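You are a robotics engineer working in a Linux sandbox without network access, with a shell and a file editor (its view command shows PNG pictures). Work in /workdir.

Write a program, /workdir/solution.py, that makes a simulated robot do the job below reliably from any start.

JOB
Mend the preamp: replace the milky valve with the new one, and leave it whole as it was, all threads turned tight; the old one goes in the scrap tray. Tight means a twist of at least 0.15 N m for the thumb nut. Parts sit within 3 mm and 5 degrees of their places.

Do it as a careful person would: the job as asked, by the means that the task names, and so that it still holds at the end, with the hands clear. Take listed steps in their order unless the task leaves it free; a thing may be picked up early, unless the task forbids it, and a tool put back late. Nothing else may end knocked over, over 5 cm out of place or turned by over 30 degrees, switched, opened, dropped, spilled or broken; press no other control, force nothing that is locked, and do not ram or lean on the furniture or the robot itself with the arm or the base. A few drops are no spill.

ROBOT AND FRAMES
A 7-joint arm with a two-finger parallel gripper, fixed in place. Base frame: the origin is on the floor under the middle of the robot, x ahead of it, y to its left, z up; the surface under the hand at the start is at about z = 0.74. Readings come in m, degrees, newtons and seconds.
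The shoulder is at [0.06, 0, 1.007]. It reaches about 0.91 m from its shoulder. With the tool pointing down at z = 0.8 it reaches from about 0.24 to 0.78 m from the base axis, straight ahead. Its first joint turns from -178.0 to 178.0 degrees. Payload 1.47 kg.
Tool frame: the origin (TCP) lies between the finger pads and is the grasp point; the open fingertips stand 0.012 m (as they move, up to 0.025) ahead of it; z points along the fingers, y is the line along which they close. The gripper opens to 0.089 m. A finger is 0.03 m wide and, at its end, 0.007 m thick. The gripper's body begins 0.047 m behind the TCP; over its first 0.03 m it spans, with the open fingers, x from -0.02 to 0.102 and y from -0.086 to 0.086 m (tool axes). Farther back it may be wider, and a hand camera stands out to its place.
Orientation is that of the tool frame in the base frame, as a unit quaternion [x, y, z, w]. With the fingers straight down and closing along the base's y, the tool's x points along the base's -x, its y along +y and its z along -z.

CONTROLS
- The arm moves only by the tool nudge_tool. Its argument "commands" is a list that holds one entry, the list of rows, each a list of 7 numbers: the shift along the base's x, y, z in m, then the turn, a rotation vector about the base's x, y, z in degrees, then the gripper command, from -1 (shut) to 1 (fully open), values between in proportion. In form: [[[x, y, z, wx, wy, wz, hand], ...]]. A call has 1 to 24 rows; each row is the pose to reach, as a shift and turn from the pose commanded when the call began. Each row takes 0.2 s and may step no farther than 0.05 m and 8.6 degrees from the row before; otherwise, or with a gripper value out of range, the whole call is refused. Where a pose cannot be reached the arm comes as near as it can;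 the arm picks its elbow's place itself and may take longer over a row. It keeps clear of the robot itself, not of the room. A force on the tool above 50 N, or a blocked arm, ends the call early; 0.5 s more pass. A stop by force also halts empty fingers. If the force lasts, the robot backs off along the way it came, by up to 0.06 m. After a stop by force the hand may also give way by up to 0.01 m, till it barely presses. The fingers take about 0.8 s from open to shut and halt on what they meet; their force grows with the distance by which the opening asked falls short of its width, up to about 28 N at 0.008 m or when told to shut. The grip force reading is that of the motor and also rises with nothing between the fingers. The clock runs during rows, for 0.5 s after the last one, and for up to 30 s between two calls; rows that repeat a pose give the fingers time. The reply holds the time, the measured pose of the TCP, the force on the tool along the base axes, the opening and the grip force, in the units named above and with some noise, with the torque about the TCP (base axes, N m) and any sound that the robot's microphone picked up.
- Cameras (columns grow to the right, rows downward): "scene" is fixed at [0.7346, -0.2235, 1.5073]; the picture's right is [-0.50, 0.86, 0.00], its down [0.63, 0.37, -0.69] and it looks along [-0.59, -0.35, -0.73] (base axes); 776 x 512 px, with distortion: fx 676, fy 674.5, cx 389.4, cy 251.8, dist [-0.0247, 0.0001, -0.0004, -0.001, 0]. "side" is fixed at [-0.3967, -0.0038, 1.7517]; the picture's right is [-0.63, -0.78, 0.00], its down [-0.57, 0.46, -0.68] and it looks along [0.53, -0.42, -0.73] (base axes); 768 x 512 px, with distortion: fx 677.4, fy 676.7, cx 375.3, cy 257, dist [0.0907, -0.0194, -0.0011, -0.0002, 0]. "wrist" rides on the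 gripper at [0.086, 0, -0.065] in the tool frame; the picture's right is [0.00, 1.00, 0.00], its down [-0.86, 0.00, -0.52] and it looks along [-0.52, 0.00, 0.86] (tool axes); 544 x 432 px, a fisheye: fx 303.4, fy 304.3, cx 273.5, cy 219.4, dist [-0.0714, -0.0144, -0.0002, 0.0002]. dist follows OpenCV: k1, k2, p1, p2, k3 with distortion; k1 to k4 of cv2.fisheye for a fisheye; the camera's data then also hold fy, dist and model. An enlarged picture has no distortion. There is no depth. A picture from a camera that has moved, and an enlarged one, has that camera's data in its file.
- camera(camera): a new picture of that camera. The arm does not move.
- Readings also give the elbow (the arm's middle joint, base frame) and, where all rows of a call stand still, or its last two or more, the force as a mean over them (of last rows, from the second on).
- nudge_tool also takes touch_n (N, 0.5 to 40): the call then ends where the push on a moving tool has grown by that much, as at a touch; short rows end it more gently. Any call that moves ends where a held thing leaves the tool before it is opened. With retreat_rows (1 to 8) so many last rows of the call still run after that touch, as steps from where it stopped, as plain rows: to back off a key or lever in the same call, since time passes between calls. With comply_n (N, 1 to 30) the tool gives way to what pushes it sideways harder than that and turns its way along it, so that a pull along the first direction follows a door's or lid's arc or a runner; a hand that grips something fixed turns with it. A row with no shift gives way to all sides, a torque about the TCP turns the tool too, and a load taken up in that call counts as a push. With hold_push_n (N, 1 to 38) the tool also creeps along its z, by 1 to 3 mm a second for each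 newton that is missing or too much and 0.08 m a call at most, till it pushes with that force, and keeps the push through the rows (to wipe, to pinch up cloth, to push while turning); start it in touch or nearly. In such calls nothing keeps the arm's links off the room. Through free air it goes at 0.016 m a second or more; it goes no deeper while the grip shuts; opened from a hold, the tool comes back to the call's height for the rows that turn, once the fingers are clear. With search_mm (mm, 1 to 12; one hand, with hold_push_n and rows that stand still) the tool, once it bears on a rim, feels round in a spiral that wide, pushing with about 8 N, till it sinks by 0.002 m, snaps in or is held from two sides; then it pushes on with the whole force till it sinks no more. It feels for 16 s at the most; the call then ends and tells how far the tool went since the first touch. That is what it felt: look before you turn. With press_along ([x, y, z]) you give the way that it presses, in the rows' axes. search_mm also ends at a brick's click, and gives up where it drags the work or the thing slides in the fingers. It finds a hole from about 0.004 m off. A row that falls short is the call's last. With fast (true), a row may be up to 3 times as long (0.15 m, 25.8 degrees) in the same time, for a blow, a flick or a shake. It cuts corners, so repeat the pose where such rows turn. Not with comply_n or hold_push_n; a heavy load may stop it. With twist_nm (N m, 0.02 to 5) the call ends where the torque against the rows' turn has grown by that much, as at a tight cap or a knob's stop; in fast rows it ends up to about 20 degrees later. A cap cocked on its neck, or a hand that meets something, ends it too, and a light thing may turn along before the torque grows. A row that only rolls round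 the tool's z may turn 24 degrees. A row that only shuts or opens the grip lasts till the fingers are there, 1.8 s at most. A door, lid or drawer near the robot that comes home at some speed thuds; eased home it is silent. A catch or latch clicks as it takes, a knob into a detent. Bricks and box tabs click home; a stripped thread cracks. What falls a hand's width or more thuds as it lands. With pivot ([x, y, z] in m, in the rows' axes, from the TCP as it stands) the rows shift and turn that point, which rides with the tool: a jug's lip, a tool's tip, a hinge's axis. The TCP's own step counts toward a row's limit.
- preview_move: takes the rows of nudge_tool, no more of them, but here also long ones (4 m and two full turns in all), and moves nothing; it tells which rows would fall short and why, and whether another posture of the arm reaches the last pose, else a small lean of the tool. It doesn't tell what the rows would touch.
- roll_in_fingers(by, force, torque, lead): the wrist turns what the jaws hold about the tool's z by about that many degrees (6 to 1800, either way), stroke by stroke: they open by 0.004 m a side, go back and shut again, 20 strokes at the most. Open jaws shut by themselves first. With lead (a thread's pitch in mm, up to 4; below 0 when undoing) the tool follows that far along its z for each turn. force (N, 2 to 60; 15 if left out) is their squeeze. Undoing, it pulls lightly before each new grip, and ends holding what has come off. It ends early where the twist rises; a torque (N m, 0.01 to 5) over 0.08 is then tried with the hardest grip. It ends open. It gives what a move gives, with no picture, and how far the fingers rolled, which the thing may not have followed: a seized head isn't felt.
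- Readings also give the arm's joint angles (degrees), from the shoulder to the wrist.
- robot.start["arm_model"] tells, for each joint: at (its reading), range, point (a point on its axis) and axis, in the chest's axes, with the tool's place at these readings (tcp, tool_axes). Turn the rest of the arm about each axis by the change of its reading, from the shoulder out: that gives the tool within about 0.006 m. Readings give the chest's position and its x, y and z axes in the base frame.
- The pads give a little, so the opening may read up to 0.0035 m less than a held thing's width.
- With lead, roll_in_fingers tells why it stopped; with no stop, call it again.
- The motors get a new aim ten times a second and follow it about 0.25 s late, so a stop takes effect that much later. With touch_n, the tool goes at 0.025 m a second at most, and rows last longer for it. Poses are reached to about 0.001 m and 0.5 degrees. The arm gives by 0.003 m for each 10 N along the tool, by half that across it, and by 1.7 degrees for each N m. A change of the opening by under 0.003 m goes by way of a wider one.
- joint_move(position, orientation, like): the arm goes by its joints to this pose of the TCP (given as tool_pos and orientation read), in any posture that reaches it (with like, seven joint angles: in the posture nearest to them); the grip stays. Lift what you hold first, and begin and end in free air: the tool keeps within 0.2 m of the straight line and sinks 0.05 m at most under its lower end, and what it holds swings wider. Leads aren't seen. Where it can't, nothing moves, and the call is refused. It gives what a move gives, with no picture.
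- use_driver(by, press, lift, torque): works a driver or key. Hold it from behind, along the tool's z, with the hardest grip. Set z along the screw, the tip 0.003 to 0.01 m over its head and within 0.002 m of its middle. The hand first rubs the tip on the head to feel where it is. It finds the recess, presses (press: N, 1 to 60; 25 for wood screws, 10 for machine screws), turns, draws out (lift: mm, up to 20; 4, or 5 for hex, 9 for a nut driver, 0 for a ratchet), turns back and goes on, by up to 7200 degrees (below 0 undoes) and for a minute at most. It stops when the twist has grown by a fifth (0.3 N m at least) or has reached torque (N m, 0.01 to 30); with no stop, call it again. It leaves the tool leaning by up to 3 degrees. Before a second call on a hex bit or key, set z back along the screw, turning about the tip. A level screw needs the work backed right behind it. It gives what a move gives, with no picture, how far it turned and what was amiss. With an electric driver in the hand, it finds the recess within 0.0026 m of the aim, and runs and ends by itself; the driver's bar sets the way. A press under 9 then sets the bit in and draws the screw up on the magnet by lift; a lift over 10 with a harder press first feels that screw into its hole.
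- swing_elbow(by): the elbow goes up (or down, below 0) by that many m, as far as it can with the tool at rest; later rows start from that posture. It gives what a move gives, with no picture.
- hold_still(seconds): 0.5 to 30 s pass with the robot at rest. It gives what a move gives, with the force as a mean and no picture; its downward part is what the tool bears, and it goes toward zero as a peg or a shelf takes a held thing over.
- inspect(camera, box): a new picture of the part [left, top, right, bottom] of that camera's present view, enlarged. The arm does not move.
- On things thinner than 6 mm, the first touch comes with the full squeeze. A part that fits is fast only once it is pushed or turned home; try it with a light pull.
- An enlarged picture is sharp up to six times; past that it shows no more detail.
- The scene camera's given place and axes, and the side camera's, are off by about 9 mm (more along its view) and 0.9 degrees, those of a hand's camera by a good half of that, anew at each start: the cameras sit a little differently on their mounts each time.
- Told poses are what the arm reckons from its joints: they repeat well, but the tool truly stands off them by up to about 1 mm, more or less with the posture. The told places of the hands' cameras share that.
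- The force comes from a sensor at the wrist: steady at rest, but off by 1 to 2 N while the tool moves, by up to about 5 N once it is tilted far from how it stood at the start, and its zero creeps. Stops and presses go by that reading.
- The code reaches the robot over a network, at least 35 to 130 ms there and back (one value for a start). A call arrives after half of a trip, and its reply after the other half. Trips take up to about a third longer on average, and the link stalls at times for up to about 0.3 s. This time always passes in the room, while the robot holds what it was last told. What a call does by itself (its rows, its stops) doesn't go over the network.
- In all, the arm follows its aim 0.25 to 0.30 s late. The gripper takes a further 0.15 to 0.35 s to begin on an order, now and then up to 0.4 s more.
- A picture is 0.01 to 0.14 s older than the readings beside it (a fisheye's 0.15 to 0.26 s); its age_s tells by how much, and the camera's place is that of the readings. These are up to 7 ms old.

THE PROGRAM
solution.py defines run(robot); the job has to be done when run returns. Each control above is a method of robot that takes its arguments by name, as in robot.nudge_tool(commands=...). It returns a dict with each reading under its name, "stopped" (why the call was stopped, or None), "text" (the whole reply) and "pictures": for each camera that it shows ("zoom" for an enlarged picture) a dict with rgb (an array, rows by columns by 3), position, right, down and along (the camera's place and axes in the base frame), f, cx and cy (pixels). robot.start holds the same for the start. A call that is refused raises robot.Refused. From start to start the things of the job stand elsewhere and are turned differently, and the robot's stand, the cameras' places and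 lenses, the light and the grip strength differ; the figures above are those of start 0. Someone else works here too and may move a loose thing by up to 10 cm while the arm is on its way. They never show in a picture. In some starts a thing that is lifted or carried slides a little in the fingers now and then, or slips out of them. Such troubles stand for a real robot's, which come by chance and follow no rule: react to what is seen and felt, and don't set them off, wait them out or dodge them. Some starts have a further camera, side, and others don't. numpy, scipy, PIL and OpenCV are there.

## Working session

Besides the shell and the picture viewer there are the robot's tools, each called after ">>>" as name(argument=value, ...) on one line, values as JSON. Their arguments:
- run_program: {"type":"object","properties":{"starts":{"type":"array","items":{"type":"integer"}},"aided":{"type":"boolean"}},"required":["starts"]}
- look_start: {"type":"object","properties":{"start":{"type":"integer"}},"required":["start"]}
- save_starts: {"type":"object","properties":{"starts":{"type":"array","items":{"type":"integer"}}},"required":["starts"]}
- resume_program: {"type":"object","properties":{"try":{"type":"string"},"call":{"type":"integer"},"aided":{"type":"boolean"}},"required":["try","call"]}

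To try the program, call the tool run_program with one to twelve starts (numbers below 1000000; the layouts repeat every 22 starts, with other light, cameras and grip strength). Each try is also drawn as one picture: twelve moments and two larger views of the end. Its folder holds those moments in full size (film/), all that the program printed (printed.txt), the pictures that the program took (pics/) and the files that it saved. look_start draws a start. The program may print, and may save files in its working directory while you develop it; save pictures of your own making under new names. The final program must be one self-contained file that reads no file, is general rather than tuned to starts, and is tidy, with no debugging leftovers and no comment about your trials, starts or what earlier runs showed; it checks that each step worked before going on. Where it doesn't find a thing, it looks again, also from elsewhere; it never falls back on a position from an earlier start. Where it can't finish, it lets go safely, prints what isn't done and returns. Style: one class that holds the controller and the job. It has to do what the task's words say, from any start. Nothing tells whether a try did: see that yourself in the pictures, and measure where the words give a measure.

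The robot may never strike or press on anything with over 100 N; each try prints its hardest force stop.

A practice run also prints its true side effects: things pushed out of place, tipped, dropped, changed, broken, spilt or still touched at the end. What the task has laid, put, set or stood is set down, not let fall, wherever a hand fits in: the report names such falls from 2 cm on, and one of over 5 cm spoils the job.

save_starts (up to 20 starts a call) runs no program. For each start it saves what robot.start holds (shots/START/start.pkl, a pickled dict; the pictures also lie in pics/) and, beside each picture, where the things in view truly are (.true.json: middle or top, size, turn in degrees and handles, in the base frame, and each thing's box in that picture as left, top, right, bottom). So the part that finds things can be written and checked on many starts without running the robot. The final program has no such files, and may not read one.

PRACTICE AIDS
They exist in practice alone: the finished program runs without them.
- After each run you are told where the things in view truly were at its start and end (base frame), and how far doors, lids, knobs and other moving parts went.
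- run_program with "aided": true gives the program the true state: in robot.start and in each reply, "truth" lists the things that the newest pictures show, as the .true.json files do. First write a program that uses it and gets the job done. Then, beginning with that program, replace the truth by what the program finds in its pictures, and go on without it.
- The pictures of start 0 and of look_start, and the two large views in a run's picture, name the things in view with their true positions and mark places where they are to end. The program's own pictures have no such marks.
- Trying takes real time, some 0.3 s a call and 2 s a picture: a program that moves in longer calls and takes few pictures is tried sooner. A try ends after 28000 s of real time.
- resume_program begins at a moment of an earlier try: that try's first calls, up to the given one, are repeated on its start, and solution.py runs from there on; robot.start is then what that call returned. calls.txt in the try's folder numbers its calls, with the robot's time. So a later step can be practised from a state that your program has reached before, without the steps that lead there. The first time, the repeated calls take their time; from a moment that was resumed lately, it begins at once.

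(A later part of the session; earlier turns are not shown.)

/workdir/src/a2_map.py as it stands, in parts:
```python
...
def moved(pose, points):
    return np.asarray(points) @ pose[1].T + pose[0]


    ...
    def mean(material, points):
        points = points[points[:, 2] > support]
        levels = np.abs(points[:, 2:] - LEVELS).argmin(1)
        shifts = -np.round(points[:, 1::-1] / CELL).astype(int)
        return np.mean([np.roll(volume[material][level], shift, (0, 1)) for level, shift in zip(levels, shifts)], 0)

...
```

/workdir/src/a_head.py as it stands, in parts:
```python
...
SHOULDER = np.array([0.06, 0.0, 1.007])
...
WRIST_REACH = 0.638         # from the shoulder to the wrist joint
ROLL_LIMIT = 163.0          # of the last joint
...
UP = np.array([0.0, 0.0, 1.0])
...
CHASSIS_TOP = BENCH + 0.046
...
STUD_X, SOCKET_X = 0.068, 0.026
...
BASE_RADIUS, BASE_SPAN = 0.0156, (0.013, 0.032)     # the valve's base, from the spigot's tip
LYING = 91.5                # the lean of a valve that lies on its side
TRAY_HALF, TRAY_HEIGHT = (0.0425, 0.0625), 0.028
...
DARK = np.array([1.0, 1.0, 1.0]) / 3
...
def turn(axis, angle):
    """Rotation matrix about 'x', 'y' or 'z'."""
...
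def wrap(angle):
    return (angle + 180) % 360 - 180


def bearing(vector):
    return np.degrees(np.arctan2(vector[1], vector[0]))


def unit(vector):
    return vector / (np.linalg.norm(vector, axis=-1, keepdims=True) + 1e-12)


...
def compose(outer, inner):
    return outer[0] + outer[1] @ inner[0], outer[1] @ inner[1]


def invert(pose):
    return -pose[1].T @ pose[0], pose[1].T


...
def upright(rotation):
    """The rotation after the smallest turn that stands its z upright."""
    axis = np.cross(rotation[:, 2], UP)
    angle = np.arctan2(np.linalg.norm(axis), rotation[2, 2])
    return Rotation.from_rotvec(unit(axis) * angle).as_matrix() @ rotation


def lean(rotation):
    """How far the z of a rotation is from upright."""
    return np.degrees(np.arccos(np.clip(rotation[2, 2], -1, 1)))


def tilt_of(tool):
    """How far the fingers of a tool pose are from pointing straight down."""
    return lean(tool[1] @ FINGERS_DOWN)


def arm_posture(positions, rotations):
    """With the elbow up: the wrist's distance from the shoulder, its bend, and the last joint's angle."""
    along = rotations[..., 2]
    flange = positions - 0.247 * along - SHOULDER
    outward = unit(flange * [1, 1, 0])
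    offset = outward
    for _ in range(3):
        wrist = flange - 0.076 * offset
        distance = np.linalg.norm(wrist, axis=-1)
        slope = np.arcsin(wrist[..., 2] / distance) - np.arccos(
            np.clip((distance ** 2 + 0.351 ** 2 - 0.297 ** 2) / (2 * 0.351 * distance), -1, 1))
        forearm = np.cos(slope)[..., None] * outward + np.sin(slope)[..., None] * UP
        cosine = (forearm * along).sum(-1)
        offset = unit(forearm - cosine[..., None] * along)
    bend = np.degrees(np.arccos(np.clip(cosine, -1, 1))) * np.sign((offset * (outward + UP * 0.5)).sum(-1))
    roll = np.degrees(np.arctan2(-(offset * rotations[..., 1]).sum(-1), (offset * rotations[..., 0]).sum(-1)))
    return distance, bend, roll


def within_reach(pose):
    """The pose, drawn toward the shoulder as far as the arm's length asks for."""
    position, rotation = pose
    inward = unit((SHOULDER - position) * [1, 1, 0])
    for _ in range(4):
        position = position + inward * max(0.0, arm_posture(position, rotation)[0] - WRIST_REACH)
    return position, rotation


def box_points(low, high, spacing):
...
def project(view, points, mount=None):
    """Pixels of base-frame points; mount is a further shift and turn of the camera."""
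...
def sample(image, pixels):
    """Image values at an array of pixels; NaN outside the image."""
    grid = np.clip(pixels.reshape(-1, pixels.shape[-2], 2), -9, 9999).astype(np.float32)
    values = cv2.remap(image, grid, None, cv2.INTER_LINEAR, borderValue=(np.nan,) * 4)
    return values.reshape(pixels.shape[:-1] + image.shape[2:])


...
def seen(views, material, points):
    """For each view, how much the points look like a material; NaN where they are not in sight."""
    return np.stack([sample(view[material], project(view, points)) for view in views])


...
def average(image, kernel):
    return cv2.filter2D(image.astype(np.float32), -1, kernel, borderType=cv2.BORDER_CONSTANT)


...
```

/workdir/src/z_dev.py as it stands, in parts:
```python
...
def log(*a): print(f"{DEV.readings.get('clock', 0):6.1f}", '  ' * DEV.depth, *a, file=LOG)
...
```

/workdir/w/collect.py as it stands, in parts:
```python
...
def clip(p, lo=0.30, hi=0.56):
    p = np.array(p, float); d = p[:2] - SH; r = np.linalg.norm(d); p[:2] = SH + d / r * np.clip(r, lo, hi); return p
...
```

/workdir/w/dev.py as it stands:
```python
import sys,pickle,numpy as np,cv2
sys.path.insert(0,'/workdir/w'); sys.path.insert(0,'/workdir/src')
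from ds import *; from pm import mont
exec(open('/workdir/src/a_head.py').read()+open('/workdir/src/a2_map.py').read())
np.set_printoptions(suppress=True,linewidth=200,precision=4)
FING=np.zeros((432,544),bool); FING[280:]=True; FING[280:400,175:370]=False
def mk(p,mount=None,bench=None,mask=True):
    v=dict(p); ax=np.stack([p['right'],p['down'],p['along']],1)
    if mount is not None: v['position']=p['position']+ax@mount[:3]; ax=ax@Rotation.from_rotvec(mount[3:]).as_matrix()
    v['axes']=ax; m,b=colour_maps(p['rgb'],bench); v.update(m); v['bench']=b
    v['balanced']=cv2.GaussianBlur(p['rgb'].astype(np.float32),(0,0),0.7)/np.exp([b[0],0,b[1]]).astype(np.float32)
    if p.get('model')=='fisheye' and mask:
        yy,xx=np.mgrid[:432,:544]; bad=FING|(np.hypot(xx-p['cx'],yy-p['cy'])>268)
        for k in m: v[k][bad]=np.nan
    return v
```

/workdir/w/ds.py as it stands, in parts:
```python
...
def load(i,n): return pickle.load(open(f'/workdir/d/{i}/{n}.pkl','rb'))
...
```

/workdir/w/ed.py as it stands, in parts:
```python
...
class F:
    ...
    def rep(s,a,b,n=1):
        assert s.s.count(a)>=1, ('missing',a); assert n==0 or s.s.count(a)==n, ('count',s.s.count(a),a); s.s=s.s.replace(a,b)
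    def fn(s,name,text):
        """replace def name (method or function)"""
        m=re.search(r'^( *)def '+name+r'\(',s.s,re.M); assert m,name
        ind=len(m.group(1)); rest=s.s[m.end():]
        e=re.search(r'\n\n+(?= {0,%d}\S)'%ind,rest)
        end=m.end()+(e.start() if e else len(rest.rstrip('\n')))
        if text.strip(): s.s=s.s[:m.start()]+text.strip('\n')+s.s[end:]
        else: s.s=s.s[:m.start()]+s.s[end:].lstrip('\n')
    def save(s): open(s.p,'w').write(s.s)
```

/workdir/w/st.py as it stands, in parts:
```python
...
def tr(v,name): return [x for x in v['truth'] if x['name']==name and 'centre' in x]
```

```bash
cd /workdir; sed -n 421,830p src/b_class.py
```

```text
        self.fitted.discard(name)
        self.loose.pop(name, None)

    def release(self):
        """Notes that the held part is loose where it is; returns its name."""
        name, self.held = self.held, None
        self.loose[name] = compose(self.pose, self.in_hand)
        return name

    def let_go(self):
        """Opens the fingers little by little, so that they flick nothing, and draws them up and away."""
        name = self.release()
        for gap in (-0.0037, -0.0002, 0.0038, 0.016) if 'valve' in name else (0.003, 0.016):
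            self.set_fingers(width_of(name) + gap)
        self.move(raised(self.pose, HOVER), 0.02)

    def reach_down(self, grasp):
        for _ in range(2):
            self.move(grasp, 0.02, touch_n=5)
            if self.pose[0][2] < grasp[0][2] + 0.002:
                return
        raise RuntimeError('the fingers met something on their way down')

    def pick_up(self, name, grasp=None):
        """Takes a loose part, watching it while the hand closes in."""
        require(self.loose[name], f'the {name} was not found')
        in_part = compose(invert(self.loose[name]), grasp or self.choose_grasp(name, self.loose[name]))
        self.opening = width_of(name) + 0.02
        self.travel(raised(compose(self.loose[name], in_part), HOVER))
        first = self.locate(name, [self.look()])
        self.move(raised(compose(first, in_part), 0.04))
        found = self.locate(name, [self.look()])
        require(np.linalg.norm(found[0] - first[0]) < 0.005, f'the {name} has moved')
        self.reach_down(compose(found, in_part))
        self.grip(name, found)
        self.move(raised(self.pose, 0.02), 0.01)

    def lower(self, target, force):
        """Lowers the held part toward a pose till it bears; returns how far above the pose that is."""
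        goal, gaps = self.tool_for(raised(target, -0.006)), [1.0]
        for _ in range(4):
            stopped = self.move(goal, 0.0015, touch_n=force)
            gaps.append(self.gap_to(target))
            if not stopped:
                self.shift(self.pose[0][2] - goal[0][2])
            if not stopped or gaps[-1] < 0.001 or gaps[-1] > gaps[-2] - 0.0005:
                break
        return gaps[-1]

    def gap_to(self, target):
        return compose(self.pose, self.in_hand)[0][2] - target[0][2]

    def set_down(self, target):
        """Sets the held part down gently and lets go of it."""
        self.travel(self.tool_for(raised(target, 0.035)))
        self.check_hand()
        self.move(self.tool_for(raised(target, 0.02)))
        self.move(self.tool_for(raised(target, 0.008)), 0.004, touch_n=3)
        require(self.lower(target, 3) < 0.009, f'the {self.held} met something on its way down')
        name = self.held
        self.let_go()
        self.loose[name] = np.array([*self.loose[name][0][:2], target[0][2]]), target[1]

    def park(self):
        """Puts the held part on a free place of the bench: upright, if the hand can do that."""
        rotation = compose(self.pose, self.in_hand)[1]
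        if lean(upright(rotation) @ self.in_hand[1].T @ FINGERS_DOWN) < 55:
            rotation = upright(rotation)
        self.set_down(self.free_place(rotation))

    def over_seat(self, name, grasp):
        """Goes down round a fitted part with open fingers, after a look that the preamp has not moved."""
        self.opening = width_of(name) + 0.016
        self.travel(raised(grasp, HOVER))
        self.confirm_preamp(self.look())
        self.move(raised(grasp, 0.04))
        self.reach_down(grasp)

    def nut_grasp(self, name, roll):
        position = self.seat(name)[0] + NUT_GRIP * UP
        return position, tool_down(180 + bearing(position - SHOULDER) - roll)

    def take_out(self, name, grasp, steps, limit):
        """Grips a fitted part and draws it up out of its seat."""
        self.over_seat(name, grasp)
        self.grip(name, self.seat(name))
        if not self.draw_up(steps, limit):
            self.let_go()
            self.note_fitted(name)
            raise RuntimeError(f'the {name} is caught')

    def wind_back(self, name, roll, height):
        """Opens the fingers round a nut, turns the wrist back and grips again; returns the idle twist reading."""
        self.set_fingers(width_of(name) + 0.01)
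        idle = self.readings['moment'][2]
        self.twist(self.roll - roll, np.array([*self.seat(name)[0][:2], height]) - self.pose[0])
        idle = (idle + self.readings['moment'][2]) / 2
        self.set_fingers(0)
        require(abs(self.readings['opening'] - width_of(name)) < 0.004, f'the fingers missed the {name}')
        return idle

    def seat_held(self, target, force, miss):
        """Brings the held part down on its seat; where it stops by more than miss too high, feels for the way in."""
        gap = self.lower(target, force)
        if gap > miss:
            self.nudge([(0 * UP, 0 * UP)] * 2, hold_push_n=force, search_mm=4)
            gap = self.gap_to(target)
        return gap

    # The job

    def take_off_nut(self, name):
        self.over_seat(name, self.nut_grasp(name, 140))
        lead = THREAD_PITCH * STROKE / 360
        for stroke in range(12):
            self.wind_back(name, STROKE / 2, self.seat(name)[0][2] + NUT_GRIP + min(stroke, 6) * lead)
            self.twist(STROKE, lead * UP)
            if stroke >= 4 and self.draw_up((0.003, 0.003, 0.004), 3.5):
                self.grip(name, (self.pose[0] - NUT_GRIP * UP, np.eye(3)))
                self.park()
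                return
        raise RuntimeError(f'the {name} does not come off')

    def take_off_guard(self):
        self.take_out('guard', self.choose_grasp('guard', self.seat('guard')), (0.004, 0.005, 0.006), 7)
        self.move(raised(self.pose, 0.05), 0.015)
        self.park()

    def find_milky_valve(self):
        """Tells the valves apart by their domes, and keeps the milky one's seat for the new one."""
        names, views = ('good valve', 'old valve'), []
        for heading in (50, 130):
            self.face(moved(self.preamp, [0, 0, CHASSIS_TOP + 0.07]), bearing(self.preamp[1][:, 0]) + heading)
            views.append(self.look())
        self.confirm_preamp(views[-1])
        dome = template('old valve')[0][-1][1]
        good, old = (np.nanmean(seen(views, 'light', moved(self.seat(name), dome))) for name in names)
        require(abs(good - old) > 0.5, 'neither valve looks milky')
        if good > old:
            self.seats.update(zip(names, (self.seats['old valve'], self.seats['good valve'])))
        self.seats['new valve'] = self.seats['old valve']

    def pull_valve(self, name, grasp):
        self.take_out(name, grasp, (0.004,) * 4, 16)

    def in_tray(self):
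        """Whether the old valve rests inside the tray's rim."""
        if not (self.loose.get('old valve') and self.loose['tray']):
            return False
        ends = moved(compose(invert(self.loose['tray']), self.loose['old valve']), [0.01 * UP, 0.07 * UP])
        return (np.abs(ends[:, :2]) < TRAY_HALF).all()

    def see_tray(self):
        require(self.loose['tray'], 'the tray was not found')
        self.face(self.loose['tray'][0], heading_of(self.pose[1]), 0.18)
        return self.locate('tray', [self.look()])

    def scrap_old_valve(self):
        name = 'old valve'
        if not self.in_tray():
            tray = self.see_tray()
            if name in self.fitted:
                self.pull_valve(name, self.choose_grasp(name, self.seat(name)))
            else:
                self.examine(name)
                self.pick_up(name)
            rotation = compose(self.pose, self.in_hand)[1]
            shape = part_points(name, 0.012)
            target = self.choose_place([tray[0] + 0.004 * UP], upright(rotation) if lean(rotation) < 45 else rotation,
                                       lambda poses: np.minimum(self.room(poses, shape), 0.012) / 0.004)
            self.travel(self.tool_for(raised(target, 0.06)))
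            found = self.locate('tray', [self.look()])
            self.set_down((target[0] + found[0] - tray[0], target[1]))
        self.see_tray()
        self.locate(name, [self.look()])
        require(self.in_tray(), 'the old valve is not in the tray')
        self.done.add(name)

    def examine(self, name):
        """Goes round a loose valve till its pose is sure; tells whether its stripe was seen."""
        require(self.loose[name], f'the {name} was not found')
        views, start = [], np.clip(self.roll, -135, 135)
        rolls = sorted((-135, -45, 45, 135), key=lambda roll: abs(roll - start))
        for roll in rolls:
            middle = moved(self.loose[name], 0.04 * UP)
            self.face(middle, 180 + bearing(middle - SHOULDER) - roll)
            views.append(self.look(middle, 0.07))
            if len(views) > 1:
                pose = self.locate(name, views)
                if name == 'old valve' or lean(pose[1]) > 45:
                    return False
                pose = with_stripe(views, pose)
                if pose:
                    self.loose[name] = pose
                    return True
        return False

    def suits_socket(self, grasp, pose):
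        """How well a grasp of the new valve clears its neighbours in the socket and shows its stripe, 0 to 1."""
        tool = compose(self.seat('new valve'), compose(invert(pose), grasp))
        heading = wrap(heading_of(tool[1]) - bearing(self.preamp[1][:, 0]))
        distance, _, roll = arm_posture(*tool)
        fits = tilt_of(tool) < 5 and abs(roll) < ROLL_LIMIT and distance < WRIST_REACH
        return fits * ramp(abs(abs(heading - 90) - 51), 11, 3)

    def fetch_new_valve(self):
        """Takes the new valve so that it can go straight into its socket, standing it elsewhere first if need be."""
        name = 'new valve'
        for _ in range(4):
            striped = self.examine(name)
            pose = self.loose[name]
            if lean(pose[1]) > 45:
                grasp = self.choose_grasp(name, pose, lambda grasp: suits_standing(grasp, pose))
            else:
                grasp = self.choose_grasp(name, pose, lambda grasp: (
                    striped * 1.5 * np.sqrt(self.suits_socket(grasp, pose)) - tilt_of(grasp) / 60))
            self.pick_up(name, grasp)
            if striped and self.suits_socket(grasp, pose) > 0:
                return
            self.park()
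        raise RuntimeError('the new valve cannot be gripped for its socket')

    def insert_new_valve(self):
        name = 'new valve'
        target = self.seat(name)
        self.travel(self.tool_for(raised(target, 0.06)))
        view = self.look()
        self.confirm_preamp(view)
        socket = raised(target, SOCKET_TOP - CHASSIS_TOP)
        found, quality = fit_part([self.look(socket[0], 0.03)], 'socket', socket, socket,
                                  (0.001, 0.001, 0, 0, 0, 0), (0.003, 0.0015, 0.001, 0.0006))
        if quality > 0.5:
            target = target[0] + found[0] - socket[0], target[1]
        view = self.check_hand()
        striped = with_stripe([view], compose(self.pose, self.in_hand))
        if striped:
            self.in_hand = compose(invert(self.pose), striped)
        self.move(self.tool_for(raised(target, 0.04)))
        self.move(self.tool_for(raised(target, 0.018)), 0.01, touch_n=5)
        self.sounds = []
        gap = self.seat_held(target, 10, 0.007)
        if gap < 0.009 and 'snap' not in self.sounds:
            gap = self.lower(target, 15)
        require('snap' in self.sounds or gap < 0.003, 'the new valve does not go into its socket')
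        self.let_go()
        self.note_fitted(name)

    def note_fitted(self, name):
        del self.loose[name]
        self.fitted.add(name)

    def note_loose(self, name, pose):
        self.fitted.remove(name)
        self.loose[name] = pose

    def new_valve_sits_right(self):
        """Looks from the front whether the stripe is over the socket's mark."""
        seat = self.seat('new valve')
        base = moved(seat, 0.022 * UP)
        self.face(base, bearing(self.preamp[1][:, 0]) + 90)
        found = with_stripe([self.look(base, 0.035)], seat)
        return bool(found) and abs(wrap(bearing(found[1][:, 0]) - bearing(seat[1][:, 0]))) < 3.5

    def fit_new_valve(self):
        name = 'new valve'
        for _ in range(3):
            if name not in self.fitted:
                self.fetch_new_valve()
                self.insert_new_valve()
            if self.new_valve_sits_right():
                self.done.add(name)
                return
            seat = self.seat(name)
            self.pull_valve(name, self.choose_grasp(name, seat, lambda grasp: 3 * self.suits_socket(grasp, seat)))
            self.insert_new_valve()
        raise RuntimeError('the stripe of the new valve is not over the mark')

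    def refit_guard(self):
        name = 'guard'
        target = self.seat(name)
        if name not in self.fitted:
            self.face(moved(self.preamp, CHASSIS_TOP * UP), heading_of(self.pose[1]), 0.2)
            self.confirm_preamp(self.look())
            self.pick_up(name)
            self.travel(self.tool_for(raised(target, 0.08)))
            self.check_hand()
            self.move(self.tool_for(raised(target, 0.07)))
            self.move(self.tool_for(raised(target, 0.014)), 0.01, touch_n=5)
            require(self.lower(target, 5) < 0.009, 'the guard does not go over the studs')
            self.let_go()
            self.note_fitted(name)
        else:
            self.travel(raised(self.choose_grasp(name, target), HOVER))
        found, quality = fit_part([self.look()], name, target, target, (0.002, 0.002, 0.004, 2, 2, 1),
                                  (0.006, 0.003, 0.002, 0.001))
        corners = part_points(name, 1.0)
        if quality < 0.4 or np.linalg.norm(moved(found, corners) - moved(target, corners), axis=1).max() > 0.004:
            self.note_loose(name, found)
            raise RuntimeError('the guard is not home')
        self.done.add(name)

    def start_nut(self, name):
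        """Takes a nut and puts it on the end of its stud."""
        self.face(self.seat(name)[0], heading_of(self.pose[1]), 0.1)
        self.confirm_preamp(self.look())
        self.pick_up(name)
        position = self.seat(name)[0] + 0.006 * UP
        tool = self.nut_grasp(name, -100)[1]
        self.travel(self.tool_for((position + 0.025 * UP, tool @ self.in_hand[1])))
        self.check_hand()
        target = position, tool @ self.in_hand[1]
        self.move(self.tool_for(raised(target, 0.009)))
        require(self.seat_held(target, 5, 0.003) < 0.003, f'the {name} does not go on its stud')
        self.note_fitted(self.release())

    def refit_nut(self, name):
        if name in self.fitted:
            self.over_seat(name, raised(self.nut_grasp(name, -140), 0.003))
        else:
            self.start_nut(name)
        height = self.pose[0][2]
        for _ in range(14):
            self.wind_back(name, -STROKE / 2, height)
            stopped = self.twist(-STROKE, -THREAD_PITCH * STROKE / 360 * UP, twist_nm=0.1)
            height = max(min(height, self.pose[0][2]), self.seat(name)[0][2] + NUT_GRIP)
            if stopped and self.tighten(name, height) >= TIGHT + 0.04:
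                break
        else:
            raise RuntimeError(f'the {name} does not get tight')
        self.set_fingers(width_of(name) + 0.014)
        self.move(raised(self.pose, HOVER), 0.02)
        self.done.add(name)

    def tighten(self, name, height):
        """Turns a nut on in small steps, with a new grip where the fingers slip; returns the twist that it took."""
        most = 0.0
        for _ in range(3):
            idle, twists = self.wind_back(name, min(self.roll - 7, 80), height), [0.0]
            while len(twists) < 15 and max(twists) - 0.08 < twists[-1] < WELL_TIGHT:
                self.twist(-4)
                twists.append(self.readings['moment'][2] - idle)
            most = max(most, *twists)
            if not 0.08 < most < WELL_TIGHT:
                break
        return most

    def stand_clear(self):
        """Sets down what is in the hand and goes up out of the way."""
        if self.held:
            if self.draw_up((0.004, 0.005, 0.006), 10):
                self.move(raised(self.pose, HOVER), 0.015)
                self.park()
            else:
                self.let_go()
        if self.opening == 0:
            self.set_fingers(self.readings['opening'] + 0.012)
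        self.rise()

    def recover(self):
        """Gets back to an empty hand and a fresh map."""
        self.stand_clear()
        self.set_fingers(FULL_OPENING)
        if not self.chart:
            self.find_preamp()
        self.survey()

    def steps_left(self):
        """What remains of the job, in order: its words, its method and that method's arguments."""
        mended = 'new valve' in self.done
        steps = [(not self.chart, 'find the preamp', self.recover),
                 *[(name in self.fitted and not mended, f'take off the {name}', self.take_off_nut, name) for name in NUTS],
                 ('guard' in self.fitted and not mended, 'take off the guard', self.take_off_guard),
                 ('new valve' not in self.seats, 'find the milky valve', self.find_milky_valve),
                 ('old valve' not in self.done, 'put the milky valve in the scrap tray', self.scrap_old_valve),
                 (not mended, 'fit the new valve', self.fit_new_valve),
                 ('guard' not in self.done, 'refit the guard', self.refit_guard),
                 *[(name not in self.done, f'refit and tighten the {name}', self.refit_nut, name) for name in NUTS]]
        return [step[1:] for step in steps if step[0]]

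    def attempt(self, step, *arguments):
        """Runs a step and tells whether it worked."""
        try:
            step(*arguments)
        except (RuntimeError, self.robot.Refused) as setback:
            print(f'Setback: {setback}.')
            return False
        return True

    def run(self):
        setbacks, worked = 0, True
        while self.steps_left() and setbacks < MOST_SETBACKS:
            worked = self.attempt(*self.steps_left()[0][1:]) if worked else self.attempt(self.recover)
            setbacks += not worked
        if not self.attempt(self.stand_clear):
            self.attempt(self.stand_clear)
        left = [step[0] for step in self.steps_left()]
        print(f'Not done: {"; ".join(left)}.' if left else 'The preamp is mended.')


def run(robot):
    Mender(robot).run()
```

```bash
cd /workdir; cat w/st.py w/res.py w/sum.sh w/ed.py w/pm.py; ls runs | tail -30; du -sh runs; df -h . | tail -1; nproc
```

```text
import sys,pickle,numpy as np
exec(open('/workdir/src/a_head.py').read()+open('/workdir/src/a2_map.py').read()+open('/workdir/src/b_class.py').read())
np.set_printoptions(suppress=True,linewidth=200,precision=4)
def state(run,n):
    m=Mender.__new__(Mender); m.__dict__.update(pickle.load(open(f'/workdir/runs/{run}/state{n}.pkl','rb'))); m.fields={}; return m
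def draw(m,name,poses,out='/tmp/a.png',box=None,sc=6,pts=None):
    frame,heights,bare=m.chart; h=heights.copy()
    for n,p in m.parts().items():
        if n==name: continue
        q=moved(p,part_points(n,.0025)); np.maximum.at(h,cells(frame,q),q[:,2])
    im=cv2.applyColorMap(np.clip((h-BENCH)/.2*255,0,255).astype(np.uint8),cv2.COLORMAP_TURBO); im[(h==BENCH)&~bare]=90
    im=cv2.resize(im,None,fx=sc,fy=sc,interpolation=cv2.INTER_NEAREST)
    def P(q): l=(moved(invert(frame),q)[:,:2]-MAP_LOW)/CELL*sc+sc/2; return l.astype(int)
    if m.loose.get(name):
        for u in P(moved(m.loose[name],part_points(name,.004))): cv2.circle(im,tuple(map(int,u)),1,(255,255,255),-1)
    pts=hand_points(width_of(name)+.02) if pts is None else pts
    for g in poses:
        q=moved(g,pts); r=m.room([(np.zeros(3),np.eye(3))]*1,q[:1],name)
        rr=np.array([m.room([g],x[None],name)[0] for x in pts])
        for u,k,z in zip(P(q),rr,q[:,2]):
            if z<.8 or k<.004: cv2.circle(im,tuple(map(int,u)),2,(0,0,255) if k<.004 else (0,255,0),-1)
    if box: a=((np.array(box).reshape(2,2)-MAP_LOW)/CELL*sc).astype(int); im=im[a[0,1]:a[1,1],a[0,0]:a[1,0]]
    cv2.imwrite(out,im[::-1])
from pm import mont
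def view(run,n,bench=None):
    v,r,t,p=pickle.load(open(f'/workdir/runs/{run}/v{n:03d}.pkl','rb'))
    maps,b=colour_maps(v['rgb'],v['bench']); gains=np.exp([b[0],0,b[1]]).astype(np.float32)
    maps['balanced']=cv2.GaussianBlur(v['rgb'].astype(np.float32),(0,0),0.7)/gains
    for k,im in maps.items(): im[v['hidden']]=np.nan; v[k]=im
    v.update(readings=r,truth=t,preamp=p,n=n); return v
def tr(v,name): return [x for x in v['truth'] if x['name']==name and 'centre' in x]
import sys,base64,zlib
n=int(sys.argv[2]); b=base64.b64encode(zlib.compress(open(f'/workdir/runs/{sys.argv[1]}/state{n}.pkl','rb').read())).decode()
open('/workdir/solution.py','a').write(f'\nSTATE = ({n}, "{b}")\n')
#!/bin/bash
# summary of a batch: sum.sh 018
for d in $(ls -d /workdir/runs/$1_start* | sort -V); do echo "## $(basename $d) $(tail -2 $d/printed.txt | tr '\n' ' ' | cut -c1-150)"; grep -E 'SETBACK|tighten |search_mm|Traceback|crack|thud|left the|shatter' $d/log.txt | sed -e "s/RuntimeError//; s/'require'//" | cut -c1-${2:-210}; done
import re
class F:
    def __init__(s,p): s.p='/workdir/src/'+p; s.s=open(s.p).read()
    def rep(s,a,b,n=1):
        assert s.s.count(a)>=1, ('missing',a); assert n==0 or s.s.count(a)==n, ('count',s.s.count(a),a); s.s=s.s.replace(a,b)
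    def fn(s,name,text):
        """replace def name (method or function)"""
        m=re.search(r'^( *)def '+name+r'\(',s.s,re.M); assert m,name
        ind=len(m.group(1)); rest=s.s[m.end():]
        e=re.search(r'\n\n+(?= {0,%d}\S)'%ind,rest)
        end=m.end()+(e.start() if e else len(rest.rstrip('\n')))
        if text.strip(): s.s=s.s[:m.start()]+text.strip('\n')+s.s[end:]
        else: s.s=s.s[:m.start()]+s.s[end:].lstrip('\n')
    def save(s): open(s.p,'w').write(s.s)
import sys,pickle,numpy as np
from PIL import Image, ImageDraw
def mont(out, ims, names, cols=3, w=None):
    ims=[Image.fromarray(i) for i in ims]
    if w: ims=[i.resize((w,int(i.height*w/i.width)),Image.LANCZOS) for i in ims]
    W=max(i.width for i in ims);H=max(i.height for i in ims)
    m=Image.new('RGB',(W*min(cols,len(ims)),H*((len(ims)+cols-1)//cols)))
    for k,i in enumerate(ims):
        m.paste(i,((k%cols)*W,(k//cols)*H)); ImageDraw.Draw(m).text(((k%cols)*W+3,(k//cols)*H+3),names[k],fill=(255,255,0))
    m.save(out); print(m.size)
if __name__=='__main__':
    fs=sys.argv[4:]
    mont(sys.argv[1],[pickle.load(open(f,'rb'))[0]['rgb'] for f in fs],['/'.join(f.split('/')[-2:]) for f in fs],int(sys.argv[2]),int(sys.argv[3]) or None)
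010_start17
010_start18
010_start19
010_start20
010_start21
011_start0
011_start11
011_start14
011_start16
011_start19
011_start21
012_start0
012_start1
013_start0
013_start1
014_start0
014_start1
015_start0
016_start0
017_start0
018_start1
018_start10
018_start11
018_start17
018_start18
018_start2
018_start21
018_start4
018_start6
018_start9
2.7G	runs
/dev/vda        252G  4.6G   77G   6% /
2
```

View /workdir/start0/pics/000_scene.png

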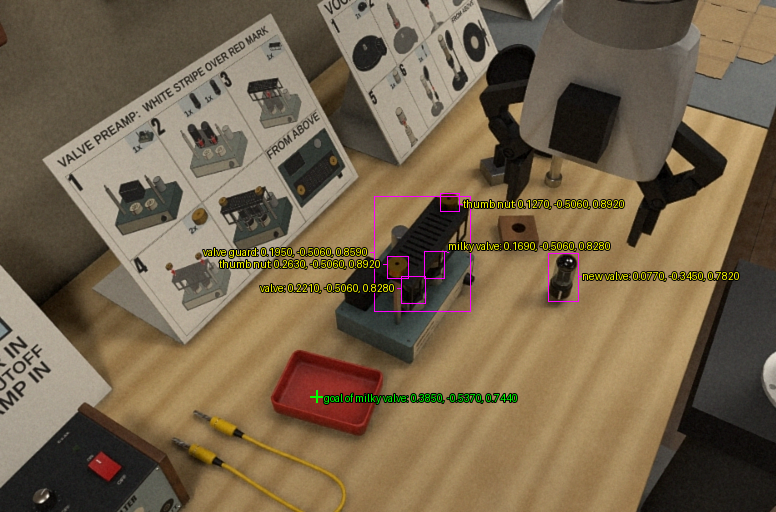

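```bash
cd /workdir; cat w/lay.py | head -30; python w/lay.py 2>/dev/null | head -40; python - <<'E'
import pickle
s=pickle.load(open('shots/0/start.pkl','rb'))
print(s['arm_model']); print(s['joint angles'], s['tool_pos'])
E
```

```text
from dev import *
for i in range(22):
    T=truth(i); g=T['valve guard']; G=np.array([*g['centre'][:2],0]); yaw=g['yaw']; L=lambda p:(turn('z',-yaw)@(np.array(p)-G))[:2]
    sh=L(SHOULDER)
    o=f"{i:2d} sh({sh[0]:+.2f},{sh[1]:+.2f}) az{bearing(G-SHOULDER):5.0f} "
    for n in ['new valve','scrap tray','valve holder','pop shield']:
        t=T.get(n)
        if t: p=L(t['centre']); o+=f"| {n[:7]} ({p[0]:+.3f},{p[1]:+.3f}) y{wrap(t['yaw']-yaw):5.0f} "+(f"t{t['tilt']} r{np.hypot(*(np.array(t['centre'])-SHOULDER)[:2]):.2f}" if n=='new valve' else '')
    print(o)
 0 sh(+0.13,-0.51) az  -75 | new val (+0.118,-0.161) y  -72 t0 r0.35| scrap t (-0.190,+0.031) y   13 | valve h (+0.202,-0.061) y   31 | pop shi (+0.325,+0.029) y   50 
 1 sh(+0.15,-0.56) az  -30 | new val (+0.124,-0.069) y  -67 t92 r0.50| scrap t (-0.189,+0.023) y  -27 | valve h (+0.055,-0.136) y   23 | pop shi (+0.325,+0.029) y   50 
 2 sh(+0.15,-0.56) az  -30 | new val (+0.066,-0.191) y  -93 t0 r0.38| scrap t (-0.191,-0.041) y   10 | valve h (+0.194,-0.025) y  -10 | pop shi (+0.325,+0.029) y   50 
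 3 sh(+0.15,-0.56) az  -30 | new val (+0.088,-0.097) y -101 t0 r0.47| scrap t (-0.191,+0.034) y   -2 | valve h (+0.178,+0.098) y  -26 | pop shi (+0.325,+0.029) y   50 
 4 sh(+0.14,-0.50) az   16 | new val (-0.158,-0.131) y  138 t0 r0.47| scrap t (-0.183,+0.119) y   -7 | valve h (+0.198,+0.098) y   18 | pop shi (+0.325,+0.029) y   50 
 5 sh(+0.18,-0.56) az  -72 | new val (+0.096,-0.173) y  119 t0 r0.39| scrap t (-0.188,+0.010) y  -12 | valve h (+0.218,-0.018) y  -19 | pop shi (+0.325,+0.029) y   50 
 6 sh(+0.15,-0.61) az  -31 | new val (+0.235,-0.195) y   31 t92 r0.43| scrap t (-0.175,+0.019) y   -2 | valve h (+0.178,-0.115) y   35 | pop shi (+0.325,+0.028) y   50 
 7 sh(+0.20,-0.61) az  -27 | new val (+0.177,-0.013) y  100 t0 r0.60| scrap t (-0.174,-0.044) y   -9 | valve h (+0.127,-0.117) y   -1 | pop shi (+0.325,+0.029) y   50 
 8 sh(+0.09,-0.50) az   11 | new val (+0.224,-0.049) y   79 t0 r0.47| scrap t (-0.195,+0.059) y   16 | valve h (+0.062,-0.138) y    0 | pop shi (+0.325,+0.029) y   50 
 9 sh(-0.06,-0.61) az   39 | new val (+0.158,-0.001) y  121 t0 r0.65| scrap t (-0.206,+0.059) y  -14 | valve h (+0.106,-0.088) y   -4 | pop shi (+0.325,+0.028) y   50 
10 sh(+0.15,-0.56) az  -30 | new val (+0.035,+0.180) y   39 t0 r0.75| scrap t (-0.211,+0.042) y    2 | valve h (+0.182,-0.009) y   17 | pop shi (+0.325,+0.029) y   50 
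11 sh(+0.05,-0.61) az  -40 | new val (+0.243,+0.008) y   68 t0 r0.65| scrap t (-0.174,-0.064) y    5 | valve h (+0.144,-0.118) y  -11 | pop shi (+0.325,+0.029) y   50 
12 sh(+0.18,-0.51) az  -70 | new val (+0.020,-0.165) y -161 t0 r0.38| scrap t (-0.190,+0.043) y    5 | valve h (+0.216,-0.041) y  -30 | pop shi (+0.325,+0.029) y   50 
13 sh(+0.13,-0.56) az  -76 | new val (+0.126,-0.161) y   88 t0 r0.40| scrap t (-0.201,-0.042) y -180 | valve h (+0.174,+0.020) y    5 | pop shi (+0.325,+0.029) y   50 
14 sh(+0.00,-0.61) az  -45 | new val (+0.202,+0.035) y  100 t0 r0.68| scrap t (-0.165,+0.038) y    1 | valve h (+0.199,-0.047) y   36 | pop shi (+0.325,+0.028) y   50 
15 sh(+0.09,-0.50) az   11 | new val (+0.225,-0.062) y -166 t0 r0.45| scrap t (-0.196,+0.003) y    9 | valve h (+0.187,+0.050) y   17 | pop shi (+0.325,+0.029) y   50 
16 sh(+0.09,-0.50) az   11 | new val (+0.247,-0.072) y  -46 t0 r0.45| scrap t (-0.198,-0.011) y   27 | valve h (+0.166,+0.111) y   12 | pop shi (+0.325,+0.029) y   50 
17 sh(-0.30,-0.56) az  -73 | new val (+0.170,-0.117) y -107 t0 r0.65| scrap t (-0.167,+0.035) y   11 | valve h (+0.185,+0.103) y    8 | pop shi (+0.325,+0.029) y   50 
18 sh(+0.00,-0.61) az  -45 | new val (+0.129,+0.084) y  104 t0 r0.71| scrap t (-0.199,-0.045) y    9 | valve h (+0.155,-0.021) y  -30 | pop shi (+0.325,+0.028) y   50 
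19 sh(+0.05,-0.56) az  -40 | new val (+0.160,+0.013) y -180 t0 r0.59| scrap t (-0.167,+0.025) y   -3 | valve h (+0.052,-0.098) y  -26 | pop shi (+0.326,+0.029) y   50 
20 sh(+0.13,-0.51) az  -75 | new val (+0.194,+0.016) y   40 t0 r0.53| scrap t (-0.186,-0.066) y  -22 | valve h (+0.159,+0.107) y  -28 | pop shi (+0.325,+0.029) y   50 
21 sh(+0.10,-0.56) az  -35 | new val (-0.002,-0.117) y   25 t0 r0.46| scrap t (-0.179,-0.013) y   13 | valve h (+0.162,+0.035) y  -27 | pop shi (+0.325,+0.029) y   50 
{'at': [-24.76, -11.55, -19.2, 97.56, -3.78, 93.37, 136.21], 'range': [[-175.0, 175.0], [-116.0, 118.0], [-175.0, 175.0], [-3.0, 181.0], [-175.0, 175.0], [-95.0, 178.0], [-175.0, 175.0]], 'point': [[0.06, 0.0, 0.0], [0.06, 0.0, 0.0], [0.0067, 0.0246, 0.2871], [0.0436, -0.0114, 0.297], [0.2835, -0.2487, 0.3943], [0.2835, -0.2487, 0.3943], [0.3383, -0.3013, 0.2973]], 'axis': [[0.0, 0.0, 1.0], [0.4189, 0.908, 0.0], [-0.1819, 0.0839, 0.9797], [0.6881, 0.7226, 0.0659], [0.7202, -0.6912, 0.0587], [0.6924, 0.7215, 0.0001], [0.0, 0.0002, -1.0]], 'slides': [False, False, False, False, False, False, False], 'tcp': [0.3383, -0.3013, 0.1475], 'tool_axes': [[-1.0, 0.0005, 0.0], [0.0005, 1.0, 0.0002], [0.0, 0.0002, -1.0]]}
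[-24.8, -11.6, -19.2, 97.6, -3.8, 93.4, 136.2] [0.3381, -0.3015, 1.1545]
```

```bash
cd /workdir/w; cat > /tmp/t1.py <<'E'
import sys,glob; sys.path.insert(0,'/workdir/w')
from st import *
def post(positions, rotations):
    along = rotations[..., 2]
    flange = positions - 0.247 * along - SHOULDER
    outward = unit(flange * [1, 1, 0])
    offset = outward
    for _ in range(6):
        wrist = flange - 0.076 * offset
        distance = np.linalg.norm(wrist, axis=-1)
        slope = np.arcsin(wrist[..., 2] / distance) - 0.2225 - np.arccos(
            np.clip((distance ** 2 + 0.351 ** 2 - 0.298 ** 2) / (2 * 0.351 * distance), -1, 1))
        forearm = np.cos(slope)[..., None] * unit(wrist*[1,1,0]) + np.sin(slope)[..., None] * UP
        cosine = (forearm * along).sum(-1)
        offset = unit(forearm - cosine[..., None] * along)
    bend = np.degrees(np.arccos(np.clip(cosine, -1, 1)))
    side=np.cross(UP,unit(wrist*[1,1,0])); ax=unit(np.cross(forearm,along))
    j5=np.degrees(np.arctan2((np.cross(side,ax)*forearm).sum(-1),(side*ax).sum(-1)))
    roll = np.degrees(np.arctan2(-(offset * rotations[..., 1]).sum(-1), (offset * rotations[..., 0]).sum(-1)))
    return distance, j5, bend, roll
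for run in ['018_start1','018_start6','018_start11','018_start10']:
  print(run)
  for f in sorted(glob.glob(f'/workdir/runs/{run}/v*.pkl')):
    v,r,t,p=pickle.load(open(f,'rb'))
    pose=np.array(r['tool_pos']),Rotation.from_quat(r['orientation']).as_matrix()
    n=int(f[-7:-4])
    if tilt_of(pose)>22 or n%12==0: print(n,'tilt %.0f'%tilt_of(pose),r['joint angles'],np.round(post(*pose),2))
E
python /tmp/t1.py
```

```text
018_start1
12 tilt 0 [-28.0, 27.1, 5.9, 81.2, -2.8, 71.8, 23.0] [ 0.57  0.   71.61 21.26]
24 tilt 20 [-21.7, 51.4, 24.6, 60.8, -40.0, 77.0, 108.7] [  0.61 -21.06  71.63 101.32]
35 tilt 50 [26.1, -65.4, -102.0, 125.5, -20.7, 67.4, -102.3] [   0.42   38.4    76.92 -150.85]
36 tilt 50 [27.2, -66.4, -104.8, 125.6, -22.4, 65.7, -103.2] [   0.42   38.9    74.73 -152.59]
37 tilt 42 [15.7, -9.4, -56.9, 152.7, -72.6, 51.8, -44.0] [  0.28 -67.62  44.82 -46.63]
48 tilt 0 [-39.7, 23.3, 8.8, 95.1, -3.9, 61.9, -112.9] [   0.52    0.     61.76 -115.43]
60 tilt 0 [-19.9, 11.3, 21.1, 128.0, -6.6, 41.6, -53.9] [  0.4   -0.39  41.37 -58.56]
72 tilt 0 [-19.6, 20.1, -21.0, 89.2, 7.5, 72.2, 93.4] [ 0.54  0.02 71.9  98.29]
84 tilt 0 [-22.5, 21.0, -16.6, 94.6, 6.9, 65.3, -104.1] [  0.53   0.4   65.   -99.84]
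018_start6
12 tilt 0 [-25.5, 38.4, 0.6, 63.3, -0.3, 78.2, 20.0] [ 0.61  0.01 78.11 19.87]
24 tilt 10 [-20.3, 54.9, 11.9, 51.7, -20.5, 72.2, 80.7] [  0.63 -10.35  70.7   76.94]
30 tilt 50 [-53.0, 30.9, -39.5, 143.7, -82.4, -66.4, 17.7] [   0.28   93.37   41.22 -141.73]
31 tilt 50 [-55.1, 35.9, -37.2, 142.8, -79.5, -69.0, 13.6] [   0.29   96.14   42.65 -147.17]
018_start11
12 tilt 0 [-37.3, 32.0, 5.0, 73.5, -2.8, 74.8, 12.7] [ 0.59 -0.05 74.73 11.22]
24 tilt 10 [-35.4, 33.3, 20.7, 88.0, -22.3, 66.5, 125.7] [  0.55 -10.31  64.04 118.62]
36 tilt 0 [-84.2, 4.3, 6.7, 120.5, -0.7, 55.0, 132.8] [  0.43  -0.13  54.95 132.43]
48 tilt 0 [-49.7, 56.9, -15.0, 44.8, 12.7, 79.2, 38.8] [ 0.64  0.03 78.74 43.29]
50 tilt 40 [-29.2, 66.9, -33.5, 51.4, -10.5, 63.2, 91.1] [  0.63 -42.99  69.9  101.93]
51 tilt 40 [-29.3, 68.6, -33.3, 51.5, -10.5, 61.5, 91.8] [  0.63 -43.57  68.15 102.87]
018_start10
12 tilt 0 [-17.3, 27.5, -8.3, 80.8, 3.9, 72.0, 19.0] [ 0.57 -0.12 71.86 21.44]
24 tilt 20 [-42.1, 52.1, 37.8, 68.9, -12.7, 57.4, -59.9] [  0.6   21.38  58.93 -76.41]
36 tilt 0 [-45.9, -2.4, -14.2, 128.8, -0.9, 53.6, 42.8] [ 0.39 -0.14 53.52 42.21]
48 tilt 0 [-50.4, 33.2, 41.2, 73.7, -21.4, 80.5, -55.6] [  0.58   0.08  77.65 -67.5 ]
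```

```bash
cd /workdir/w; cp -r ../src ../src_bak_1530; cat > /tmp/e1.py <<'E'
import sys; sys.path.insert(0,'/workdir/w')
from ed import F
a=F('a_head.py')
a.fn('arm_posture','''
def arm_posture(positions, rotations):
    """With the elbow up: the wrist's distance from the shoulder, and the angles of the last three joints."""
    along = rotations[..., 2]
    flange = positions - 0.247 * along - SHOULDER
    offset = unit(flange * [1, 1, 0])
    for _ in range(5):
        wrist = flange - 0.076 * offset
        distance, outward = np.linalg.norm(wrist, axis=-1), unit(wrist * [1, 1, 0])
        slope = np.arcsin(wrist[..., 2] / distance) - 0.2225 - np.arccos(
            np.clip((distance ** 2 + 0.351 ** 2 - 0.298 ** 2) / (2 * 0.351 * distance), -1, 1))
        forearm = np.cos(slope)[..., None] * outward + np.sin(slope)[..., None] * UP
        cosine = (forearm * along).sum(-1)
        offset = unit(forearm - cosine[..., None] * along)
    swivel = np.arccos(np.clip((unit(np.cross(forearm, along)) * np.cross(UP, outward)).sum(-1), -1, 1))
    roll = np.arctan2(-(offset * rotations[..., 1]).sum(-1), (offset * rotations[..., 0]).sum(-1))
    return distance, *np.degrees([swivel, np.arccos(np.clip(cosine, -1, 1)), roll])


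def roll_for(tool):
    return arm_posture(*tool)[3]


def reachable(positions, rotations):
    """Whether the arm takes these poses with its wrist well away from its limits."""
    distance, swivel, bend, roll = arm_posture(positions, rotations)
    return (distance < WRIST_REACH) & (distance > 0.26) & (swivel < 70) & (bend > 22) & (np.abs(roll) < ROLL_LIMIT)
''')
a.fn('upright','''
def leaning(rotation, angle):
    """The rotation after the smallest turn that leaves its z so far from upright."""
    axis = unit(np.cross(rotation[:, 2], UP))
    return Rotation.from_rotvec(axis * (lean(rotation) - angle), degrees=True).as_matrix() @ rotation
''')
a.save()

m=F('a2_map.py')
m.fn('with_stripe','''
def round_valve(view, image, pose, radius, span, angles):
    """An image's values round a valve, at some angles from its x: the median over a span of heights."""
    points = [[turn('z', angle) @ [radius, 0, z] for angle in angles] for z in np.linspace(*span, 8)]
    return np.median(sample(image, project(view, moved(pose, points))), 0)


def with_stripe(views, pose):
    """A valve's pose turned so that its x points to the white stripe; None if that isn't in sight."""
    angles, ridges = np.arange(360), []
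    for view in views:
        light = round_valve(view, view['light'], pose, STRIPE_RADIUS, STRIPE_SPAN, angles)
        ridge = (np.mean([np.roll(light, step) for step in range(-5, 6)], 0)
                 - np.maximum(np.roll(light, 14), np.roll(light, -14)))
        facing = bearing(moved(invert(pose), view['position']))
        ridges.append(np.nan_to_num(ridge) * (np.abs(wrap(angles - facing)) < 66))
    ridge = np.max(ridges, 0)
    return (pose[0], pose[1] @ turn('z', ridge.argmax())) if ridge.max() > 0.25 else None


def stripe_angle(view, pose):
    """The angle from a valve's x to its stripe, seen aslant, by the stripe's nearer edge; None if not seen."""
    facing = bearing(moved(invert(pose), view['position']))
    angles = facing - np.sign(facing) * np.arange(20, 80, 0.25)
    light = np.nan_to_num(round_valve(view, view['balanced'].mean(2), pose, 0.0167, STRIPE_SPAN, angles))
    floor, peak = np.median(light[:40]), light[:200].max()
    if peak < 1.5 * floor + 5:
        return None
    return angles[np.argmax(light > (floor + peak) / 2)] - np.sign(facing) * 6.8


def stripe_error(view, seat):
    """The angle from the socket's red mark to the stripe of the valve in it, seen head-on; None if not seen."""
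    angles, offsets = np.arange(-40, 40.1, 0.5), []
    for weights, radius, span in ((DARK, STRIPE_RADIUS, STRIPE_SPAN), ((1, -1, 0), 0.0183, (0.003, 0.011))):
        profile = round_valve(view, view['balanced'] @ np.float32(weights), seat, radius, span, angles)
        profile = np.nan_to_num(profile - np.nanmedian(profile))
        if profile.max() < 8:
            return None
        offsets.append(radius * np.average(angles, weights=np.clip(profile / profile.max() - 0.4, 0, 0.3)))
    return (offsets[0] - offsets[1]) / STRIPE_RADIUS
''')
m.save()
a=F('a_head.py')
a.rep("LYING = 91.5 ","STRIPE_RADIUS, STRIPE_SPAN = 0.0159, (0.017, 0.028)\nLYING = 91.5 ")
a.save()
E
python /tmp/e1.py; grep -h -E '^ *[0-9.]+ +stripe' ../runs/018_start{1,2,4,9,10,21,11}/log.txt | head -50
```

```text
 426.5  stripe v39 None
 433.2  stripe v40 None
 436.5  stripe v41 turn -104 at (259.8,-199.8,783.7) lean 0.0 err (1.0,0.3,1.7) tilt 0 yaw -1
 453.1  stripe v46 turn -3 at (25.6,-0.2,887.0) lean 0.7 err (0.8,-0.1,-0.0) tilt 1 yaw -4
 478.1  stripe v47 turn 5 at (26.0,0.0,828.5) lean 0.0 err (0.6,0.4,0.5) tilt 0 yaw 1
 496.4  stripe v51 turn 10 at (26.7,0.0,888.2) lean 0.3 err (0.1,-0.1,0.2) tilt 0 yaw 6
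 514.3  stripe v52 turn -5 at (26.0,0.0,828.5) lean 0.0 err (0.6,0.4,0.5) tilt 0 yaw 0
 532.7  stripe v56 turn -3 at (25.8,-0.1,888.7) lean 0.3 err (-0.3,0.6,0.7) tilt 0 yaw 2
 549.1  stripe v57 turn -2 at (26.0,0.0,828.5) lean 0.0 err (0.6,0.4,0.5) tilt 0 yaw 1
 348.1  stripe v29 None
 351.7  stripe v30 turn 176 at (67.4,-191.1,784.3) lean 0.0 err (-1.1,-0.3,2.3) tilt 0 yaw -1
 367.8  stripe v35 None
 384.2  stripe v36 turn 5 at (26.0,0.0,828.5) lean 0.0 err (-0.7,-0.3,0.5) tilt 0 yaw -3
 401.5  stripe v40 None
 417.8  stripe v41 turn 8 at (26.0,0.0,828.5) lean 0.0 err (-0.7,-0.3,0.5) tilt 0 yaw -0
 435.5  stripe v45 None
 452.0  stripe v46 turn 7 at (26.0,0.0,828.5) lean 0.0 err (-0.7,-0.3,0.5) tilt 0 yaw -1
 470.1  stripe v50 None
 529.4  stripe v60 turn 7 at (26.0,0.0,828.5) lean 0.0 err (-0.7,-0.3,0.5) tilt 0 yaw -1
 547.4  stripe v64 None
 564.3  stripe v65 turn 8 at (26.0,0.0,828.5) lean 0.0 err (-0.7,-0.3,0.5) tilt 0 yaw -0
 581.8  stripe v69 None
 598.9  stripe v70 turn 7 at (26.0,0.0,828.5) lean 0.0 err (-0.7,-0.3,0.5) tilt 0 yaw -1
 616.4  stripe v74 None
 674.4  stripe v84 turn 8 at (26.0,0.0,828.5) lean 0.0 err (-0.7,-0.3,0.5) tilt 0 yaw -0
 692.0  stripe v88 None
 708.9  stripe v89 turn 8 at (26.0,0.0,828.5) lean 0.0 err (-0.7,-0.3,0.5) tilt 0 yaw -0
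 726.9  stripe v93 None
 744.0  stripe v94 turn 10 at (26.0,0.0,828.5) lean 0.0 err (-0.7,-0.3,0.5) tilt 0 yaw 1
 762.1  stripe v98 None
 818.7  stripe v108 turn 9 at (26.0,0.0,828.5) lean 0.0 err (0.3,-0.3,0.5) tilt 0 yaw -1
 836.5  stripe v112 None
 853.5  stripe v113 turn 11 at (26.0,0.0,828.5) lean 0.0 err (0.3,-0.3,0.5) tilt 0 yaw 1
 871.1  stripe v117 None
 887.6  stripe v118 turn 10 at (26.0,0.0,828.5) lean 0.0 err (0.3,-0.3,0.5) tilt 0 yaw -0
 905.2  stripe v122 None
 357.0  stripe v29 turn 49 at (-157.2,-130.5,783.7) lean 0.0 err (0.8,-0.9,1.7) tilt 0 yaw 1
 374.4  stripe v34 turn -4 at (25.0,0.6,887.7) lean 1.0 err (-0.4,0.6,0.7) tilt 1 yaw -3
 398.9  stripe v35 turn 2 at (26.0,0.0,828.5) lean 0.0 err (0.0,-0.4,0.5) tilt 0 yaw -2
 343.8  stripe v29 turn 31 at (158.0,-2.1,783.6) lean 0.0 err (-0.3,-0.5,1.6) tilt 0 yaw -0
 366.9  stripe v34 turn 1 at (24.5,-0.2,889.5) lean 1.3 err (-0.3,0.3,1.5) tilt 0 yaw 1
 392.6  stripe v35 turn -4 at (26.0,0.0,828.5) lean 0.0 err (-0.1,0.4,0.5) tilt 0 yaw -3
 410.8  stripe v39 turn -8 at (25.3,0.1,887.3) lean 0.6 err (-0.5,1.0,-0.7) tilt 0 yaw -7
 428.0  stripe v40 turn -3 at (26.0,0.0,828.5) lean 0.0 err (-0.1,0.4,0.5) tilt 0 yaw -3
 350.6  stripe v29 None
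 357.4  stripe v30 None
 360.9  stripe v31 turn -52 at (35.4,178.8,784.4) lean 0.0 err (0.4,0.8,2.4) tilt 0 yaw -1
 395.8  stripe v36 turn 1 at (239.3,-157.9,783.5) lean 0.0 err (0.2,0.7,1.5) tilt 0 yaw -0
 412.4  stripe v41 turn -3 at (25.7,-0.1,887.7) lean 0.0 err (0.8,0.2,0.7) tilt 0 yaw -3
 436.5  stripe v42 turn 3 at (26.0,0.0,828.5) lean 0.0 err (0.7,-0.1,0.5) tilt 0 yaw -0
```

```bash
cd /workdir/w; cat > /tmp/t2.py <<'E'
import sys,glob,re; sys.path.insert(0,'/workdir/w')
from st import *
for run in sorted(glob.glob('/workdir/runs/01[5-8]_start*')):
  run=run.split('/')[-1]; k=0
  for l in open(f'/workdir/runs/{run}/log.txt'):
    g=re.search(r'stripe v(\d+) (.*)',l)
    if not g: continue
    n=int(g.group(1)); v=view(run,n); t=tr(v,'new valve')
    if not t: continue
    t=t[0]; fs=glob.glob(f'/workdir/runs/{run}/f{n:03d}_heldvalve.pkl')
    if fs:
        name,vs,pose,a,p,q=pickle.load(open(fs[0],'rb'))
        ang=stripe_angle(v,p)
        print(run,n,'hand q%.2f'%q,'ang',ang and round(ang,1),'err',ang and round(wrap(bearing((p[1]@turn('z',ang))[:,0])+90-t['yaw']),1)); k+=1
    elif abs(t['centre'][2]-.828)<.003:
        seat=compose(v['preamp'],(np.array([np.sign(moved(invert(v['preamp']),t['centre'])[0])*SOCKET_X,0,CHASSIS_TOP]),turn('z',-90)))
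        e=stripe_error(v,seat); print(run,n,'front',e and round(e,1),'true',round(wrap(t['yaw']-90-bearing(seat[1][:,0])),1)); k+=1
    if k>5: break
E
python /tmp/t2.py
```

```text
Traceback (most recent call last):
  File "/tmp/t2.py", line 5, in <module>
    for l in open(f'/workdir/runs/{run}/log.txt'):
             ~~~~^^^^^^^^^^^^^^^^^^^^^^^^^^^^^^^^
FileNotFoundError: [Errno 2] No such file or directory: '/workdir/runs/015_start0/log.txt'
```

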